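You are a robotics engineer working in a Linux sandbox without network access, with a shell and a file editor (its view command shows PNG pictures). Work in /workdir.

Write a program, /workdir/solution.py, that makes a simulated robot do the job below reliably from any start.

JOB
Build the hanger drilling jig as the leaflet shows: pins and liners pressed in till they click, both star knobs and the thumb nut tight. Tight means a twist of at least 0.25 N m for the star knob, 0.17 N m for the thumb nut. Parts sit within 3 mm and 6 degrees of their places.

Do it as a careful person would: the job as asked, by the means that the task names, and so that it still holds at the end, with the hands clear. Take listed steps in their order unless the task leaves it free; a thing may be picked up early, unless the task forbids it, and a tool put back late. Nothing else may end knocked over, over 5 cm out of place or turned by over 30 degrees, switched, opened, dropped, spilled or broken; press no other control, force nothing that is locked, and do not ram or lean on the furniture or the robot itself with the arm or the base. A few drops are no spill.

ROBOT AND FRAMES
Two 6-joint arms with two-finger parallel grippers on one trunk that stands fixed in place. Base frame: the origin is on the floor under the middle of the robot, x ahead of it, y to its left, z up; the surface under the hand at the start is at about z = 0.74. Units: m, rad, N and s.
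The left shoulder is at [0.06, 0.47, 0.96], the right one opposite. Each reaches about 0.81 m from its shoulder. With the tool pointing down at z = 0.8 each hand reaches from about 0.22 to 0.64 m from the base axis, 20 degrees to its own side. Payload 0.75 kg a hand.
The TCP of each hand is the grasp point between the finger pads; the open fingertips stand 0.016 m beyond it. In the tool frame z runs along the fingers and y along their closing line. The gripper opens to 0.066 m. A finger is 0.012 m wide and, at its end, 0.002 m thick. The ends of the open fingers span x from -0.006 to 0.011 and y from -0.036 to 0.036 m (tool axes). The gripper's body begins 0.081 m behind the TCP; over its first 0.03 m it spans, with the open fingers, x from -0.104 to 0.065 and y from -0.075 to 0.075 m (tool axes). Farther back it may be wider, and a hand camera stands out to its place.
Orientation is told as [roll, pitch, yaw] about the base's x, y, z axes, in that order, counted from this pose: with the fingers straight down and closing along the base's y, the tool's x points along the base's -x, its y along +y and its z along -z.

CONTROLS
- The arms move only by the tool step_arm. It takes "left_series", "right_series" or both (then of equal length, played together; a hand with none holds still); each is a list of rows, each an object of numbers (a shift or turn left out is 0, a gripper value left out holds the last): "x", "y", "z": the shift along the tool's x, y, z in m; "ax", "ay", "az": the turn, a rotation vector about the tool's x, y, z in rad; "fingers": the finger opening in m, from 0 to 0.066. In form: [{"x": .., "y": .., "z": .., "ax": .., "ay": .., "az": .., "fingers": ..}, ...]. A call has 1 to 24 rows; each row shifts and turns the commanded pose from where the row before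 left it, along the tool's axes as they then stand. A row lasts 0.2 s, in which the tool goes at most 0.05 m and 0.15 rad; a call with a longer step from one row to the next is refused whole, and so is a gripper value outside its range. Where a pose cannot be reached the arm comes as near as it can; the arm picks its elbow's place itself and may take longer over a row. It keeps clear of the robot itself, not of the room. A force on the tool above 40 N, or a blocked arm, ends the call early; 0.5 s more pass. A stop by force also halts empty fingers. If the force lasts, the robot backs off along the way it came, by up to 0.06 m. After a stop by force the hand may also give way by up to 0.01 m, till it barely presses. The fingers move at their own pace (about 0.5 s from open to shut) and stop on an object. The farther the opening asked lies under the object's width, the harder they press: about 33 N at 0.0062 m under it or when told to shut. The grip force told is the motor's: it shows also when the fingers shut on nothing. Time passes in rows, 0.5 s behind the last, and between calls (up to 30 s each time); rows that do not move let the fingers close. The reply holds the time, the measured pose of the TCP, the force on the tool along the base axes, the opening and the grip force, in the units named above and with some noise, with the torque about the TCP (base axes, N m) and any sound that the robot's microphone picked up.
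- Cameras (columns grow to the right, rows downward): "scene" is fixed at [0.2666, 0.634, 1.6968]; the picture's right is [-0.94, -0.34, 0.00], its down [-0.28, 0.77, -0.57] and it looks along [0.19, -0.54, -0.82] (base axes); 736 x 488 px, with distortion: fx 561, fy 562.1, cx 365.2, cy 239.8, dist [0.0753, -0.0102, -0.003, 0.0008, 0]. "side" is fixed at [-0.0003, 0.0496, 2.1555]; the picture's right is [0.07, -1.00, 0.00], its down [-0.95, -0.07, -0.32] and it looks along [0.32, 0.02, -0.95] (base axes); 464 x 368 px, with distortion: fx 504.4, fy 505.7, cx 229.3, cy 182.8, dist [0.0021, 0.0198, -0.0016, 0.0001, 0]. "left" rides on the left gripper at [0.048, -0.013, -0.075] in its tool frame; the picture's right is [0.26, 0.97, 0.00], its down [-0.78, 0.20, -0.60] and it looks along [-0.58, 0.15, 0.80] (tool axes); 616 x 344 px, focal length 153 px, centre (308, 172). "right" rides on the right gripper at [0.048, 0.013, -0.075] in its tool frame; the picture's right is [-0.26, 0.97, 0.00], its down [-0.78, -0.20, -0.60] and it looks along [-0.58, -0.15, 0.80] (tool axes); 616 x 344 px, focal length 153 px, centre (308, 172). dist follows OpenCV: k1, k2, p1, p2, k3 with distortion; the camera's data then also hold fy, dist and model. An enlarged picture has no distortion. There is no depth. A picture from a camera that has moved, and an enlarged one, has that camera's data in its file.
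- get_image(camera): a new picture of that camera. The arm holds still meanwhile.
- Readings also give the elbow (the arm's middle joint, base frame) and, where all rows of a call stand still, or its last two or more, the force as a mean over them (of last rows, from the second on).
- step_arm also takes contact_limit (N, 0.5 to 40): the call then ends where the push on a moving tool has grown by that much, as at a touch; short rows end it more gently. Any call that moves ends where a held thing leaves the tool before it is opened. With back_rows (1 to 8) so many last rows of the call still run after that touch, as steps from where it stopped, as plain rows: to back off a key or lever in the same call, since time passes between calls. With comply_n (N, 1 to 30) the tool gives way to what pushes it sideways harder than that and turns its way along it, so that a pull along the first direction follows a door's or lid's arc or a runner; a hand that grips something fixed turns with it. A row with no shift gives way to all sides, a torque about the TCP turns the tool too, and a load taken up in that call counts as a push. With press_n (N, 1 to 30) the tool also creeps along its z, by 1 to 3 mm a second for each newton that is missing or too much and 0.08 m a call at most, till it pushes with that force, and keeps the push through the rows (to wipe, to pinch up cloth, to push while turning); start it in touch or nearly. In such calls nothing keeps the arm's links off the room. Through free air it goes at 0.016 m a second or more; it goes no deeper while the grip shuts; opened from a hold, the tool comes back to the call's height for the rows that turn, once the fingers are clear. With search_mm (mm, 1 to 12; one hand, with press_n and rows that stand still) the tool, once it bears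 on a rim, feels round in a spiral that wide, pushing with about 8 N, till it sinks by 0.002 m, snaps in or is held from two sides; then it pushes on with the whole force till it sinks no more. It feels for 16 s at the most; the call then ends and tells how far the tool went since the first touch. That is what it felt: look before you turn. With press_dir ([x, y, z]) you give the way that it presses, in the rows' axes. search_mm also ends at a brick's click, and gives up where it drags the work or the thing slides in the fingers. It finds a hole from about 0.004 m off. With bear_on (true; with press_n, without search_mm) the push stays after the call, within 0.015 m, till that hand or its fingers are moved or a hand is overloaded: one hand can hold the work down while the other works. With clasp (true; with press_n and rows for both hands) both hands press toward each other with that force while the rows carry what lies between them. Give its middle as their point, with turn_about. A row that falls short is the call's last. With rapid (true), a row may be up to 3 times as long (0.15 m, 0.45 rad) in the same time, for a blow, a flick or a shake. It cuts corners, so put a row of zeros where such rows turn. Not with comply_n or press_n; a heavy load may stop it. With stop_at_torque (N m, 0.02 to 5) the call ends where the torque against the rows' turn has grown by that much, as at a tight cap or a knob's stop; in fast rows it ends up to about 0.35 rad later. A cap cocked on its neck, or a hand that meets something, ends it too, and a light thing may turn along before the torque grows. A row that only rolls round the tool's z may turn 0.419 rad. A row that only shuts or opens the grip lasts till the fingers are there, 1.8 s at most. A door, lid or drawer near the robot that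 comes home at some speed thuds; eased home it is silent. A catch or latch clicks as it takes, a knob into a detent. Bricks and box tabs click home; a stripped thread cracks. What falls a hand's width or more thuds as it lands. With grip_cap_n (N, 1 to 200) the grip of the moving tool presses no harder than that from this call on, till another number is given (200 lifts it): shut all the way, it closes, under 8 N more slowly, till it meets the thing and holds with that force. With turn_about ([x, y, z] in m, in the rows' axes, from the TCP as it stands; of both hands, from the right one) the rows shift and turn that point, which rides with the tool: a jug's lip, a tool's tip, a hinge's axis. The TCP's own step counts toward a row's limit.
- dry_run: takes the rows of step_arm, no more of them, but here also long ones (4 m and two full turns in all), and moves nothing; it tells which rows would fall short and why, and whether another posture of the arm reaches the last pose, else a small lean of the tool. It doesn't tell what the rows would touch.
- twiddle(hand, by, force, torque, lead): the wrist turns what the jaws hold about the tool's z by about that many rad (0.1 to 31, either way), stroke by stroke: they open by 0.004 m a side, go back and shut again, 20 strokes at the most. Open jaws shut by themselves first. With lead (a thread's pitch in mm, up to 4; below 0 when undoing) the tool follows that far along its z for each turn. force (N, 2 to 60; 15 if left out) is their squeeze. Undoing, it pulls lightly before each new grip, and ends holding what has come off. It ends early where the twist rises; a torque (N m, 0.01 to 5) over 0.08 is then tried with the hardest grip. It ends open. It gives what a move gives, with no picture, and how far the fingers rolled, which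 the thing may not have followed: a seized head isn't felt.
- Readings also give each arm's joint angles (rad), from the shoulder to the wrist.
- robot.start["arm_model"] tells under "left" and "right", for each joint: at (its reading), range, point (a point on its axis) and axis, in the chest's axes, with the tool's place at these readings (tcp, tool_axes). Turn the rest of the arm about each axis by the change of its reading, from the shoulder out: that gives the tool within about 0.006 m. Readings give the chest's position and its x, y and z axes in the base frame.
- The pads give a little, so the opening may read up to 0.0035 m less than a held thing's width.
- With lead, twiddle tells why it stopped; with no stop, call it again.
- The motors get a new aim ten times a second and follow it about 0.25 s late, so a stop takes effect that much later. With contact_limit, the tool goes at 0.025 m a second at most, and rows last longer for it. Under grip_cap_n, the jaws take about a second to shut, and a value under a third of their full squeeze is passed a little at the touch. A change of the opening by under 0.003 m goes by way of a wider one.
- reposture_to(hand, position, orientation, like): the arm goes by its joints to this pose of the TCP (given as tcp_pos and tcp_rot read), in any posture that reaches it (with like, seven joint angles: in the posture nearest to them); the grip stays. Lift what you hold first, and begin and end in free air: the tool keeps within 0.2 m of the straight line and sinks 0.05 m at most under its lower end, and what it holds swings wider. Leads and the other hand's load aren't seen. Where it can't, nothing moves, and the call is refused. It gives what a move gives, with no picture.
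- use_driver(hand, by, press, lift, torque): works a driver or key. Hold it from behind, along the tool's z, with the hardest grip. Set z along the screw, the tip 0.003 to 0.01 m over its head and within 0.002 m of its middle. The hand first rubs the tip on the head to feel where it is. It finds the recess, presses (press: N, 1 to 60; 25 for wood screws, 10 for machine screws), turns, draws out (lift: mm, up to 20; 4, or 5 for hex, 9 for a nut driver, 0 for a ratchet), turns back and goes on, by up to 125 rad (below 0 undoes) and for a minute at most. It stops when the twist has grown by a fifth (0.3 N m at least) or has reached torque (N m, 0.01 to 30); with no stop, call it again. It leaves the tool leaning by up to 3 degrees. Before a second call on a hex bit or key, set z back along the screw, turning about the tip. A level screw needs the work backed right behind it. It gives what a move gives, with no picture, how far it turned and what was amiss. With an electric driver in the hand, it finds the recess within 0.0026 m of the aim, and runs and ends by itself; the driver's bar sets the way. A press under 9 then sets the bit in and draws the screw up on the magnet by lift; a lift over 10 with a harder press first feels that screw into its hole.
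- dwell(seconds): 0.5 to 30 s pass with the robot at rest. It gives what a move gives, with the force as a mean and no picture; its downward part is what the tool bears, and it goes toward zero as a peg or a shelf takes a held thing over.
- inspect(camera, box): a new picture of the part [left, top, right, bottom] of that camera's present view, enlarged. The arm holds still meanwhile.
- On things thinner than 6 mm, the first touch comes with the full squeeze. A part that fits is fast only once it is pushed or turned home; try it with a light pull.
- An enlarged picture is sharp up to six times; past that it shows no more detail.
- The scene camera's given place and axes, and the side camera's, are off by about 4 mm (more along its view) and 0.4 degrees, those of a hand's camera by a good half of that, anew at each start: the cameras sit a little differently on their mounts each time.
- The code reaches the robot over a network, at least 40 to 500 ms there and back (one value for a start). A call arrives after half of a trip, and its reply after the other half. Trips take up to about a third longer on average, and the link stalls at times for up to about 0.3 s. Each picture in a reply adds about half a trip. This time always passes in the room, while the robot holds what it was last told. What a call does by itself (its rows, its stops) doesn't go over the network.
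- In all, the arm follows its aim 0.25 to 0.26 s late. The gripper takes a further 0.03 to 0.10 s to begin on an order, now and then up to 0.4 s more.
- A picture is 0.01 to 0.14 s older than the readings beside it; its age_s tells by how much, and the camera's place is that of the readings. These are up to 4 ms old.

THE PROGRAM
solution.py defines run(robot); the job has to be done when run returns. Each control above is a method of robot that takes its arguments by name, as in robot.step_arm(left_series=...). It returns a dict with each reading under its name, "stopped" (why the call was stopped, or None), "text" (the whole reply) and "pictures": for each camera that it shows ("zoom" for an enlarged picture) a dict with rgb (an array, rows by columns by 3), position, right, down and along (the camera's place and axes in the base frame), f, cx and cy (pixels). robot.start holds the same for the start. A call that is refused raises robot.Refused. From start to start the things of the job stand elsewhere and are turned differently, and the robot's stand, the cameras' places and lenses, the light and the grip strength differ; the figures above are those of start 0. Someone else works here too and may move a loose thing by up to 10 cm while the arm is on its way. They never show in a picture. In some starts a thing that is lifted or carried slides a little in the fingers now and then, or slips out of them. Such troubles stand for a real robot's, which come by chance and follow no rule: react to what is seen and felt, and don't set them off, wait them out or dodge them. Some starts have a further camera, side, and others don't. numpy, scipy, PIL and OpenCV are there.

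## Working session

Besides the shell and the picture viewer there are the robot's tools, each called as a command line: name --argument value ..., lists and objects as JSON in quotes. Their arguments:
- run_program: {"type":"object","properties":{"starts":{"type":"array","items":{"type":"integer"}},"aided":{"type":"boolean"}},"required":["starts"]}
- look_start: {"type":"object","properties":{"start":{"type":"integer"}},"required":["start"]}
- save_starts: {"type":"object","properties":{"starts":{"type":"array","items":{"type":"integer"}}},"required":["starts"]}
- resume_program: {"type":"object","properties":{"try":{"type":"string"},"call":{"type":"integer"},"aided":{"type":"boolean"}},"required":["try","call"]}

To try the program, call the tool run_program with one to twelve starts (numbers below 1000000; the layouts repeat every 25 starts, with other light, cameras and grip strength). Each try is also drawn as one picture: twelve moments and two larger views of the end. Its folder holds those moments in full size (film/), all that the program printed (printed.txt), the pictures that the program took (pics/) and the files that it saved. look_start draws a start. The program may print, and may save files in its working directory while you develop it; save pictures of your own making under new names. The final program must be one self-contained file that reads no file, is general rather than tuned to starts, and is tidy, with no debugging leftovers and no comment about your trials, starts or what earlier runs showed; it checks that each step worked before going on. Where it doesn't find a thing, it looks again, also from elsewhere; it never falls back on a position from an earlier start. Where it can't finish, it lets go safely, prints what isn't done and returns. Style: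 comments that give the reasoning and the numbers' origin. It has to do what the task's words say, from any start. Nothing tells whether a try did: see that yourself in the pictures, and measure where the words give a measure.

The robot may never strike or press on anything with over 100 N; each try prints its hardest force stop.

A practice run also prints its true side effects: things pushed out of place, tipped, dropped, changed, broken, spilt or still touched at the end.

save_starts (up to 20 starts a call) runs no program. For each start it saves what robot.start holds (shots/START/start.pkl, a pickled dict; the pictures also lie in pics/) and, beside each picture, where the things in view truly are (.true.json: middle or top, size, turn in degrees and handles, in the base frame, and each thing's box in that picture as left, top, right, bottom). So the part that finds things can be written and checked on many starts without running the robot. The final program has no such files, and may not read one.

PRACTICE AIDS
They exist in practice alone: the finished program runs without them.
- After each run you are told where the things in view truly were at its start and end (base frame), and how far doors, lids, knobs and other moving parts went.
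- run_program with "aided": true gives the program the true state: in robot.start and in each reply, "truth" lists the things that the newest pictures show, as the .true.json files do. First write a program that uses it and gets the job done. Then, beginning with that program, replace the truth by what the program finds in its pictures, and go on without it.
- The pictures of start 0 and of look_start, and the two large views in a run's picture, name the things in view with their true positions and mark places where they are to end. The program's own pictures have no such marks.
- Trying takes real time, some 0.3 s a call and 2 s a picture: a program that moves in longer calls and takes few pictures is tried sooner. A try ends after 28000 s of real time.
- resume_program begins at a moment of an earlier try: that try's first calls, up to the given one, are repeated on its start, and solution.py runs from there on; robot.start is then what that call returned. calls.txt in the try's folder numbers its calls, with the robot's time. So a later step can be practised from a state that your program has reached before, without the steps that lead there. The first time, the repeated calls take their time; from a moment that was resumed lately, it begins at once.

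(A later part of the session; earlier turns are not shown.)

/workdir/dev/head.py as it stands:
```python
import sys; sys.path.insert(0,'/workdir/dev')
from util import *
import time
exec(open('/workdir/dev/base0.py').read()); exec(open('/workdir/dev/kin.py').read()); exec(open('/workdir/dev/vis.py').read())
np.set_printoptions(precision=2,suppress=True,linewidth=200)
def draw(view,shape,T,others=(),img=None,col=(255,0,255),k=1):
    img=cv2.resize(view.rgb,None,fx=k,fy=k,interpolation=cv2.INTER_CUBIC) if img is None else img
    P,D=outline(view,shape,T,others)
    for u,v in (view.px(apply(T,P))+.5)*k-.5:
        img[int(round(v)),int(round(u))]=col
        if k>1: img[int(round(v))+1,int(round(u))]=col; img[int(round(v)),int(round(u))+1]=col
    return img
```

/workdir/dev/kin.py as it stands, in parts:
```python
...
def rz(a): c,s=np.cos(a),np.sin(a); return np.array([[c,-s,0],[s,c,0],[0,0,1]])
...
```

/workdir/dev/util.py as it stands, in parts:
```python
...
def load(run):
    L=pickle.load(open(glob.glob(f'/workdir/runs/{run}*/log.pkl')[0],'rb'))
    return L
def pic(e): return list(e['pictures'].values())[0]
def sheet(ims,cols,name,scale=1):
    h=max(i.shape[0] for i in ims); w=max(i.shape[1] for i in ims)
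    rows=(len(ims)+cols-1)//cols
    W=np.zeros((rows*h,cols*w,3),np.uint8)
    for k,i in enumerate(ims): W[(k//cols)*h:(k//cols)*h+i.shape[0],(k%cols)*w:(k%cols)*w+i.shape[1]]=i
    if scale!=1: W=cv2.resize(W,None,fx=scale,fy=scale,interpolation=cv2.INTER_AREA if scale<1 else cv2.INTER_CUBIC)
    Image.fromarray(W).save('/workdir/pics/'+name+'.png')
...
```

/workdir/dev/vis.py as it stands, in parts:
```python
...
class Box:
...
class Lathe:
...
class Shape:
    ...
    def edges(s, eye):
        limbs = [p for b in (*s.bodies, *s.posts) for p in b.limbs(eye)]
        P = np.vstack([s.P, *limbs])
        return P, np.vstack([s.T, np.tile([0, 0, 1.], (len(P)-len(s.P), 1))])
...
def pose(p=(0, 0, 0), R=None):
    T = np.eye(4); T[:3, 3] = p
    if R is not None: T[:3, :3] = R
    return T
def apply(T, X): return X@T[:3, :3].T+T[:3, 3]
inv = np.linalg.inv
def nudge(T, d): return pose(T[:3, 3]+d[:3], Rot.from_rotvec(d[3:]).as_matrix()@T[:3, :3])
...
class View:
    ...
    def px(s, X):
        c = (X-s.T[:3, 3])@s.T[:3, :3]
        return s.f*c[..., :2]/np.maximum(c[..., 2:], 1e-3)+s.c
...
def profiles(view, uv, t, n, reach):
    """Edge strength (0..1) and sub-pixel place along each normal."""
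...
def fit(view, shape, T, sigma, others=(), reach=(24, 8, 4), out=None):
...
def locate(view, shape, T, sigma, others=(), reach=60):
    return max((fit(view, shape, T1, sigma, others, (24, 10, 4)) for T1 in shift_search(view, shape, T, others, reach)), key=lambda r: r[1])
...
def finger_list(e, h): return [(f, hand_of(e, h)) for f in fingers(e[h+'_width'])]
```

```bash
cd /workdir; cat > dev/models.py <<'EOF'
def rod(d, z0, z1, c0=0, c1=0, x=0, y=0, lobe=0):
    r = d/2
    return Lathe([(r-c0, z0)]*(c0 > 0)+[(r, z0+c0), (r, z1-c1)]+[(r-c1, z1)]*(c1 > 0), x, y, lobe)
def make_pin(d0=10, h0=11, d=16, h=40, c=1.2, cb=1.2, c0=1): return Shape([rod(d0, 0, h0, c0), rod(d, h0, h, cb, c)])
def make_washer(d=24, b=11, h=8, c=.7): return Shape([rod(d, 0, h, c, c)], [rod(b, 0, h)])
def make_liner(d0=20, h0=10, d=25, h=19.5, b=14, c=.8, c0=.8): return Shape([rod(d0, 0, h0, c0), rod(d, h0, h, 0, c)], [rod(b, 0, h)])
def make_bush(d0=13, h0=16, df=30, hf=20, d=22, h=37, b=8, c=.8, c0=.8): return Shape([rod(d0, 0, h0, c0), rod(df, h0, hf, 0, c), rod(d, hf, h, 0, c)], [rod(b, 0, h)])
def make_nut(d0=18, h0=6, d=24, h=18, b=6, c=.8): return Shape([rod(d0, 0, h0), rod(d, h0, h, 0, c)], [rod(b, 0, h)])
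def make_knob(d0=22, h0=12, d=38, h=28, lobe=2.2, c=1.5): return Shape([rod(d0, 0, h0), rod(d, h0, h, 0, c, lobe=lobe)])
def make_keeper(l0=40, h0=16, l=64, w=20, h=21, b=7): return Shape([Box(l0, w, 0, h0), Box(l, w, h0, h)], [rod(b, 0, h)])
def make_riser(l=60, w=26, h=48.5, b=12): return Shape([Box(l, w, 0, h)], [rod(b, 0, h)])
def make_strip(l=130, w=40, h=12): return Shape([Box(l, w, 0, h)])
def make_plate(l=200, w=50, l2=140, w2=50, h=10, b=12, sy=85, bl=21, lx=45, rl=42, rw=22, rz=7, sd=6, sz=36):
    return Shape([Box(w, l, 0, h), Box(l2, w2, 0, h)], [Box(rl, rw, rz, h)]+[c for j in (-1, 1) for c in (rod(b, 0, h, y=j*sy), rod(bl, 0, h, x=j*lx))], [rod(sd, rz, sz, 0, .6)])
EOF
cat >> dev/head.py <<'EOF'
exec(open('/workdir/dev/models.py').read())
import inspect as _i
def fit_dims(make,obs,free,dims=None,iters=5,sig=(.02,.02,.02,.1,.1,.1)):
    """obs: list of [view,T,others]; joint Gauss-Newton on dims and poses."""
    D={k:p.default for k,p in _i.signature(make).parameters.items()}; D.update(dims or {})
    for it in range(iters):
        S=make(**D); S2=[make(**{**D,k:D[k]+.004}) for k in free]
        Hs=np.eye(len(free))/1.5**2; g=np.zeros(len(free)); scs=[]
        for o in obs:
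            out={}; v=o[0]; o[1],sc,H=fit(v,S,o[1],sig,o[2],(12,6,4) if it<2 else (4,),out); scs.append(sc)
            T=o[1]; le=apply(inv(T),v.T[:3,3]); P=out['P']; n=out['n']
            from scipy.spatial import cKDTree
            uv=v.px(apply(T,P))
            J=np.stack([((v.px(apply(nudge(T,e*1e-5),P))-uv)*n).sum(1)/1e-5 for e in np.eye(6)],1)
            K=[]
            for s2 in S2:
                A=np.vstack([s2.allP,s2.edges(le)[0]]); dd,ii=cKDTree(A).query(P)
                K.append(np.where(dd<2e-5,((v.px(apply(T,A[ii]))-uv)*n).sum(1)/.004,0))
            K=np.array(K).T
            t=np.c_[n[:,1],-n[:,0]]; s,where=profiles(v,uv,t,n,6); w=s*np.exp(-where**2/(2*(2.5 if it<2 else 1.5)**2)); r=(w*where).sum(1)/(w.sum(1)+1e-9); c=w.sum(1)/(w.sum(1)+.3)
            A=(J.T*c)@J+np.diag(np.array(sig)**-2.); B=(J.T*c)@K
            Hs+=(K.T*c)@K-B.T@np.linalg.solve(A,B); g+=K.T@(c*r)-B.T@np.linalg.solve(A,J.T@(c*r))
        d=np.linalg.solve(Hs,g)
        for k,x in zip(free,d): D[k]=D[k]+x
    print(make.__name__,{k:round(float(x),2) for k,x in D.items()},'sc %.2f'%np.mean(scs))
    return D
EOF
cat > /tmp/a.py <<'EOF'
exec(open('/workdir/dev/head.py').read())
L=load('008'); E={e['tag']:e for e in L}
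ims=[]
for tag,make,X,yaws,free,more in(('pin',make_pin,[.492,-.205],[0],'d0 h0 h c cb',['scene_far']),('washer',make_washer,[.341,-.191],[0],'b h c',[]),('liner',make_liner,[.427,-.03],[0],'d0 h0 d b c',['scene_mid']),('bush',make_bush,[.553,-.25],[0],'d0 h0 df hf d b c',['scene_far']),('nut',make_nut,[.409,.038],[0],'d0 h0 d b c',['scene_mid']),('knob',make_knob,[.348,-.05],[-97,-79,-61,-43],'d0 h0 d lobe c',['scene_mid']),('keeper',make_keeper,[.521,-.019],[4],'l0 h0 h b',['scene_mid']),('cstud',make_plate,[.585,.393],[82],'w w2 h b sy bl lx rl rw rz sd sz',['scene_plate','side_plate'])):
    obs=[]
    for t in [tag]+more:
        e=E[t]; v=View(pic(e)); h='left' if t=='cstud' else 'right'
        o=finger_list(e,h) if t==tag else []
        T,sc,H=max((locate(v,make(),pose(X+[.74],rz(np.radians(y))),[.02]*3+[.04]*3,o,60) for y in yaws),key=lambda r:r[1])
        obs.append([v,T,o])
    if tag=='knob': print('knob yaw',[np.degrees(np.arctan2(o[1][1,0],o[1][0,0])) for o in obs])
    D=fit_dims(make,obs,free.split())
    v,T,o=obs[0]; k=3 if tag not in('cstud','keeper') else 1.5 if tag=='keeper' else 1
    im=draw(v,make(**D),T,o,k=k); u,w=(v.px(apply(T,np.array([0,0,make(**D).hi[2]/2])))*k).astype(int)
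    im=np.pad(im,((300,300),(300,300),(0,0)))[w+300-260:w+300+260,u+300-260:u+300+260]; ims.append(im[::-1,::-1])
sheet(ims,3,'close')
EOF
python3 /tmp/a.py
```

```text
Traceback (most recent call last):
  File "/tmp/a.py", line 12, in <module>
    D=fit_dims(make,obs,free.split())
  File "<string>", line 19, in fit_dims
  File "<string>", line 4, in make_pin
  File "<string>", line 3, in rod
TypeError: can't multiply sequence by non-int of type 'numpy.bool'
```

View /workdir/pics/close.png

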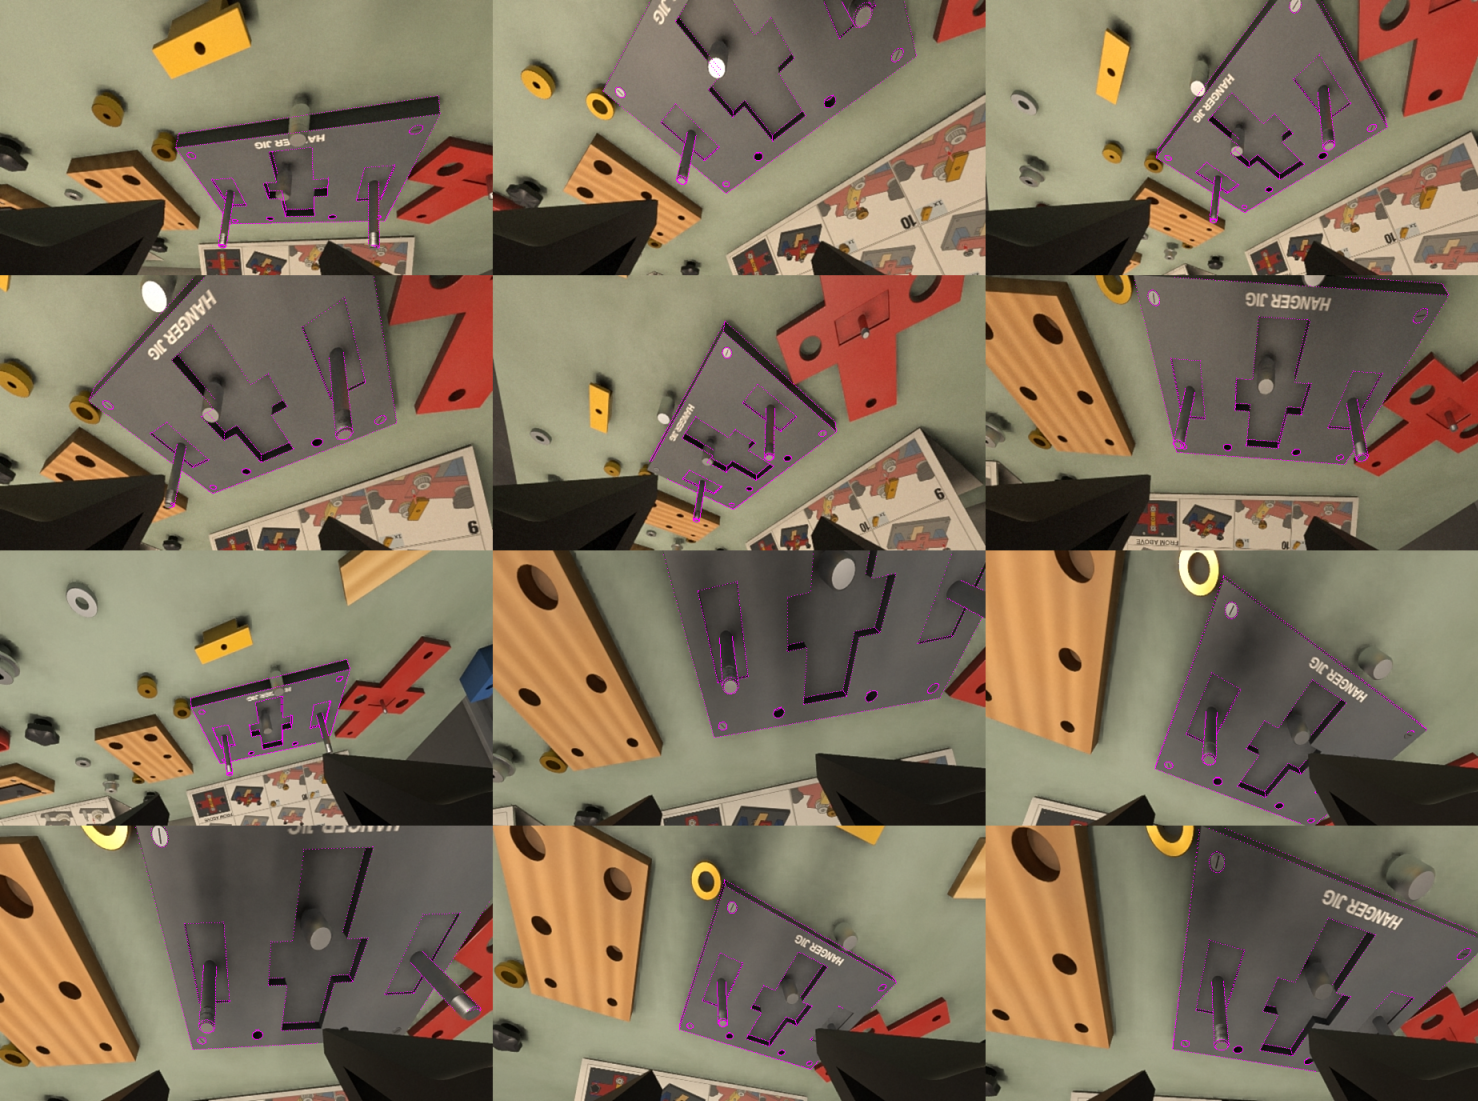

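```bash
cd /workdir; sed -i 's/\*(c0 > 0)/*bool(c0 > 0)/; s/\*(c1 > 0)/*bool(c1 > 0)/' dev/models.py; python3 /tmp/a.py
```

```text
make_pin {'d0': 9.66, 'h0': 10.9, 'd': 16.0, 'h': 39.24, 'c': 1.41, 'cb': 0.67, 'c0': 1.0} sc 0.48
make_washer {'d': 24.0, 'b': 10.3, 'h': 7.86, 'c': 0.12} sc 0.77
make_liner {'d0': 19.58, 'h0': 10.77, 'd': 25.53, 'h': 19.5, 'b': 14.19, 'c': 0.06, 'c0': 0.8} sc 0.56
make_bush {'d0': 11.47, 'h0': 18.79, 'df': 31.2, 'hf': 21.78, 'd': 22.96, 'h': 37.0, 'b': 8.98, 'c': 0.05, 'c0': 0.8} sc 0.67
make_nut {'d0': 18.77, 'h0': 6.15, 'd': 25.56, 'h': 18.0, 'b': 6.52, 'c': 0.02} sc 0.82
knob yaw [np.float64(-45.13363907017323), np.float64(-42.93722708620856)]
make_knob {'d0': 21.91, 'h0': 12.87, 'd': 38.81, 'h': 28.0, 'lobe': 1.9, 'c': 1.61} sc 0.54
make_keeper {'l0': 39.69, 'h0': 16.24, 'l': 64.0, 'w': 20.0, 'h': 20.63, 'b': 7.15} sc 0.89
make_plate {'l': 200.0, 'w': 49.98, 'l2': 140.0, 'w2': 49.79, 'h': 11.19, 'b': 11.12, 'sy': 85.08, 'bl': 20.45, 'lx': 45.05, 'rl': 41.3, 'rw': 21.5, 'rz': 8.48, 'sd': 5.44, 'sz': 35.35} sc 0.91
```

View /workdir/pics/close.png

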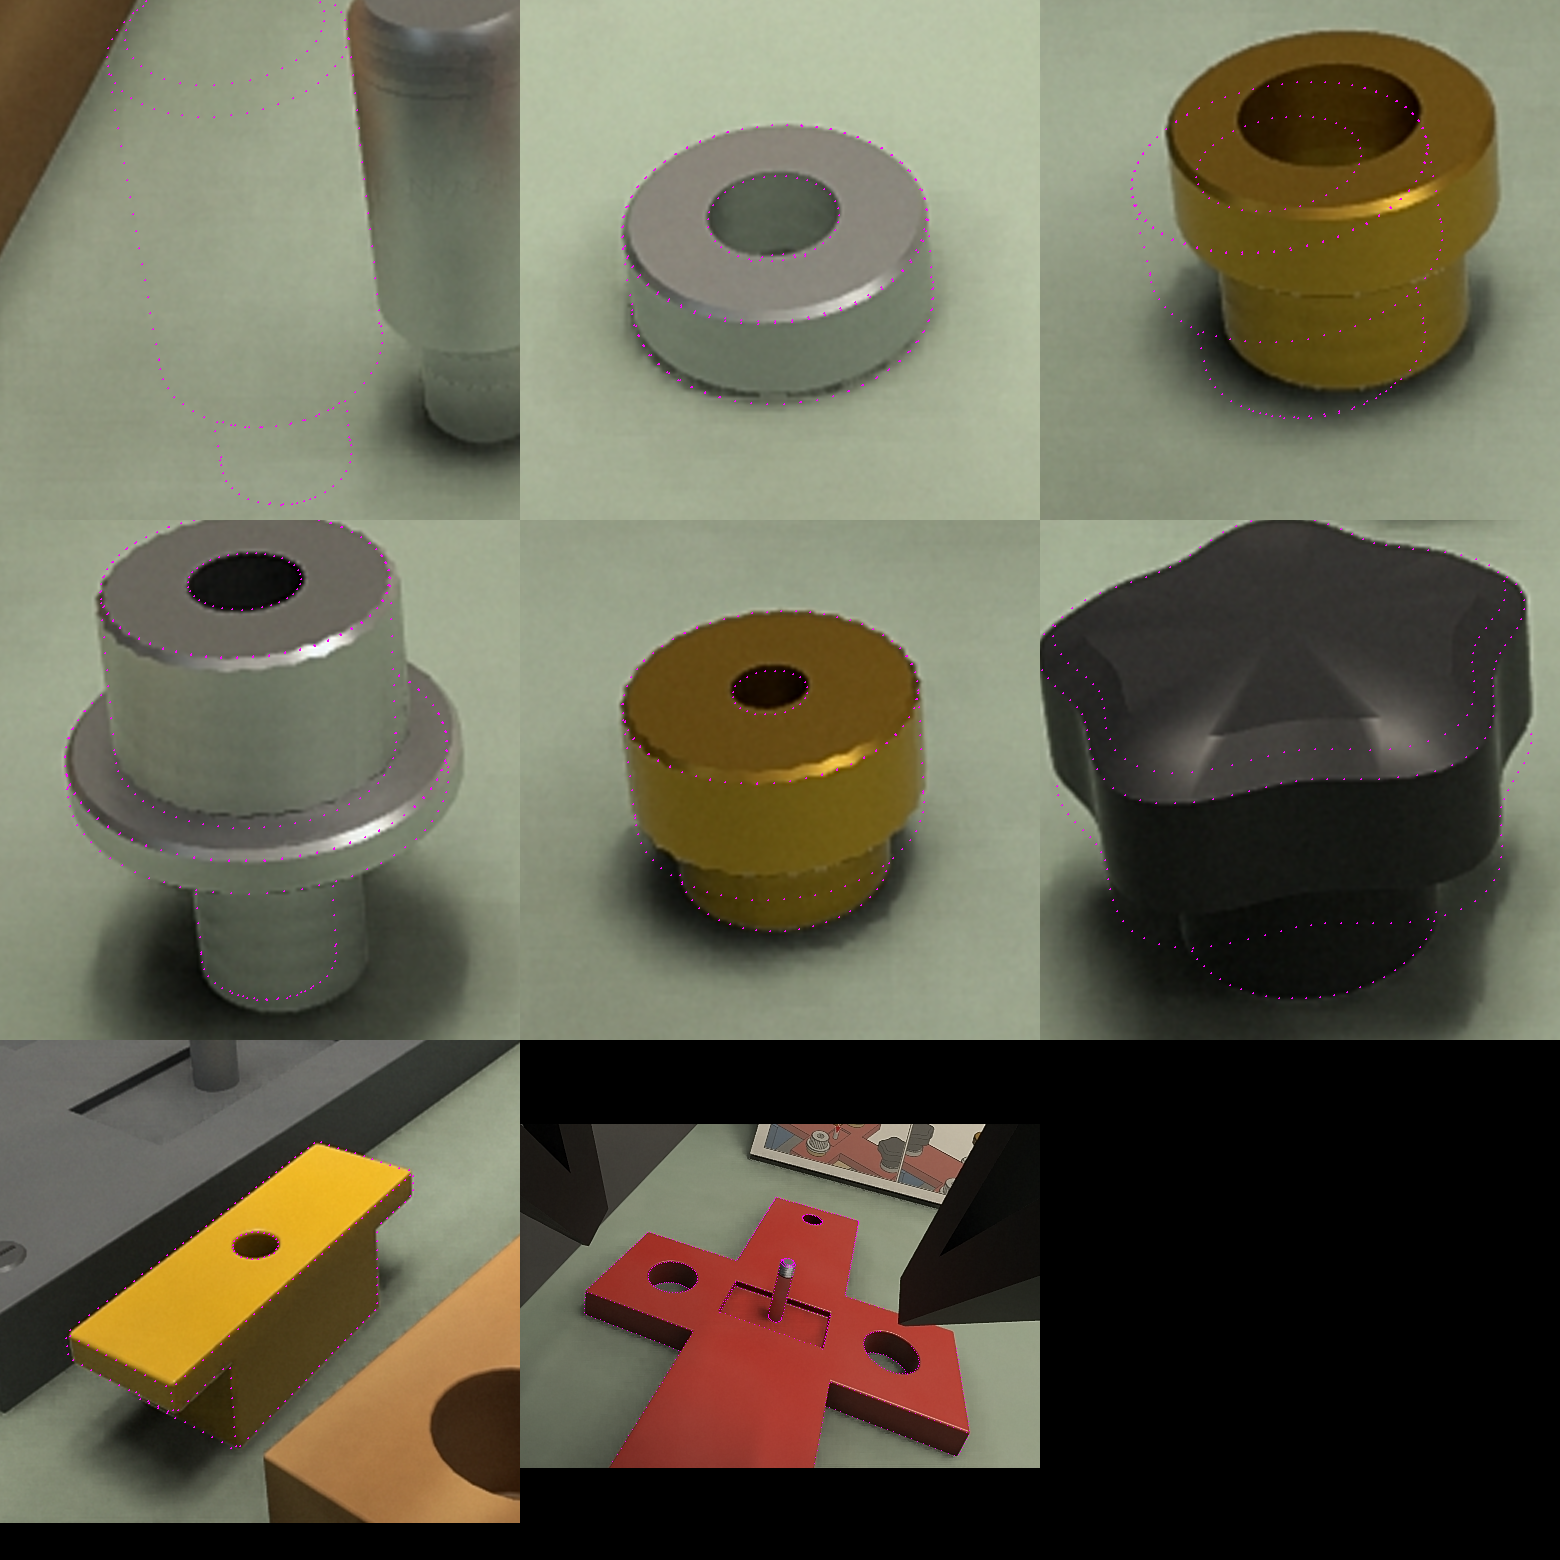

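```bash
cd /workdir; ls; ls dev runs; wc -l dev/*.py; cat dev/base0.py dev/kin.py
```

```text
dev
pics
runs
shots
solution.py
start0
dev:
base0.py
head.py
kin.py
models.py
util.py
vis.py

runs:
002_start0
003_start0
004_start0
005_start0
006_start0
007_start0
008_start0
009_start2
009_start8
010_start0
011_start2
012_start2
   44 dev/base0.py
   38 dev/head.py
   41 dev/kin.py
   14 dev/models.py
   41 dev/util.py
  191 dev/vis.py
  369 total
import time, pickle
import numpy as np
from PIL import Image
from scipy.spatial.transform import Rotation as Rot
DOWN = np.diag([-1., 1., -1.])
def rot_of(rpy): return Rot.from_euler('xyz', rpy).as_matrix() @ DOWN
def rpy_of(R): return Rot.from_matrix(R @ DOWN).as_euler('xyz')
LOG = []
class Arm:
    def __init__(s, robot, h):
        s.robot, s.h = robot, h
        s.r = robot.start
        s.p, s.R = s.pose()
    def pose(s): return np.array(s.r[s.h+'_tcp_pos']), rot_of(s.r[s.h+'_tcp_rot'])
    def rows(s, p, R, v=0.04, w=0.12, fingers=None):
        rv = Rot.from_matrix(s.R.T @ R).as_rotvec()
        n = int(max(1, np.ceil(np.linalg.norm(p-s.p)/v), np.ceil(np.linalg.norm(rv)/w)))
        out = []; Rc = s.R
        for i in range(n):
            d = Rc.T @ (p-s.p)/n
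            row = dict(zip(('x','y','z','ax','ay','az'), map(float, np.r_[d, rv/n])))
            if fingers is not None: row['fingers'] = fingers
            out.append(row); Rc = Rc @ Rot.from_rotvec(rv/n).as_matrix()
        return out
    def step(s, rows, **kw):
        t = time.time()
        s.r = s.robot.step_arm(**{s.h+'_series': rows}, **kw)
        s.dt = time.time()-t
        return s.r
    def go(s, p, R, v=0.04, fingers=None, quiet=False, **kw):
        p = np.array(p, float)
        rows = s.rows(p, R, v, fingers=fingers)
        for i in range(0, len(rows), 24): s.step(rows[i:i+24], **kw)
        s.p, s.R = p, R
        if not quiet: s.show()
    def show(s, tag=''):
        p, R = s.pose(); r = s.r
        print(tag, 't', r['time_s'], 'cmd', np.round(s.p*1e3, 1), 'err', np.round((p-s.p)*1e3, 1), 'deg', np.round(np.degrees(Rot.from_matrix(R@s.R.T).as_rotvec()), 1), 'F', r[s.h+'_contact_force'], r['stopped'] or '')
def keep(r, tag):
    d = {k: v for k, v in r.items() if k != 'pictures'}
    d['pictures'] = {c: dict(p) for c, p in r['pictures'].items()}
    d['tag'] = tag
    LOG.append(d)
def dump(): pickle.dump(LOG, open('log.pkl', 'wb'))
def rx(a): c,s=np.cos(a),np.sin(a); return np.array([[1,0,0],[0,c,-s],[0,s,c]])
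def ry(a): c,s=np.cos(a),np.sin(a); return np.array([[c,0,s],[0,1,0],[-s,0,c]])
def rz(a): c,s=np.cos(a),np.sin(a); return np.array([[c,-s,0],[s,c,0],[0,0,1]])
SIDE={'left':1,'right':-1}
UP=np.hypot(.3,.06); BEND=np.arctan2(.06,.3); FORE=.3; HAND=.2
FL=np.array([[0,0,1.],[0,1,0],[-1,0,0]])  # tool axes in the hand frame (x along the hand)
def fk(h,q):
    s=SIDE[h]
    R=rz(-s*q[0])@ry(q[1]); p=np.array([.06,.47*s,.96])+R@[.06,0,.3]
    R=R@ry(q[2]-np.pi/2); p=p+R@[FORE,0,0]
    R=R@rx(-s*q[3])@ry(q[4])@rx(-s*q[5])
    return p+R@[HAND,0,0], R@FL
def ik(h,p,R):
    s=SIDE[h]
    w=p-HAND*R[:,2]-[.06,.47*s,.96]
    az=np.arctan2(w[1],w[0]); r=np.hypot(w[0],w[1]); d=np.linalg.norm(w)
    c=(d*d-UP*UP-FORE*FORE)/(2*UP*FORE)
    if abs(c)>1: return None
    e=np.arccos(c)
    q1=np.arctan2(r,w[2])-np.arctan2(FORE*np.sin(e),UP+FORE*c)-BEND
    q2=e+BEND
    M=(rz(az)@ry(q1+q2-np.pi/2)).T@R@FL.T
    q4=np.arccos(np.clip(M[0,0],-1,1)); a=np.arctan2(M[1,0],-M[2,0]); b=np.arctan2(M[0,1],M[0,2])
    return np.array([-s*az,q1,q2,-s*a,q4,-s*b])
def lean(yaw,tilt): return rz(yaw)@ry(-tilt)@DOWN
def q_of(r,h): return np.delete(np.array(r[h+'_joint angles']),2)
def project(p,X):
    R=np.array([p['right'],p['down'],p['along']]); c=(np.asarray(X)-np.array(p['position']))@R.T
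    x=c[...,0]/c[...,2]; y=c[...,1]/c[...,2]
    if 'dist' in p:
        k1,k2,p1,p2,k3=p['dist']; r2=x*x+y*y; g=1+k1*r2+k2*r2*r2+k3*r2**3
        x,y=x*g+2*p1*x*y+p2*(r2+2*x*x), y*g+p1*(r2+2*y*y)+2*p2*x*y
    return np.stack([p['f']*x+p['cx'],p.get('fy',p['f'])*y+p['cy']],-1)
def rep(A,p,R):
    A.r=A.robot.reposture_to(hand=A.h, position=list(map(float,p)), orientation=list(map(float,rpy_of(R))))
    A.p,A.R=np.array(p,float),R
def zoom_at(robot,cam,pic,X,k,tag,r=None):
    H,W=pic['rgb'].shape[:2]; u,v=project(pic,X); w,h=W/k/2,H/k/2
    u=np.clip(u,w,W-w); v=np.clip(v,h,H-h)
    z=robot.inspect(camera=cam,box=[int(u-w),int(v-h),int(u+w),int(v+h)])
    d=dict(r or {}); d.update(z); keep(d,tag); return z['pictures']['zoom']
```

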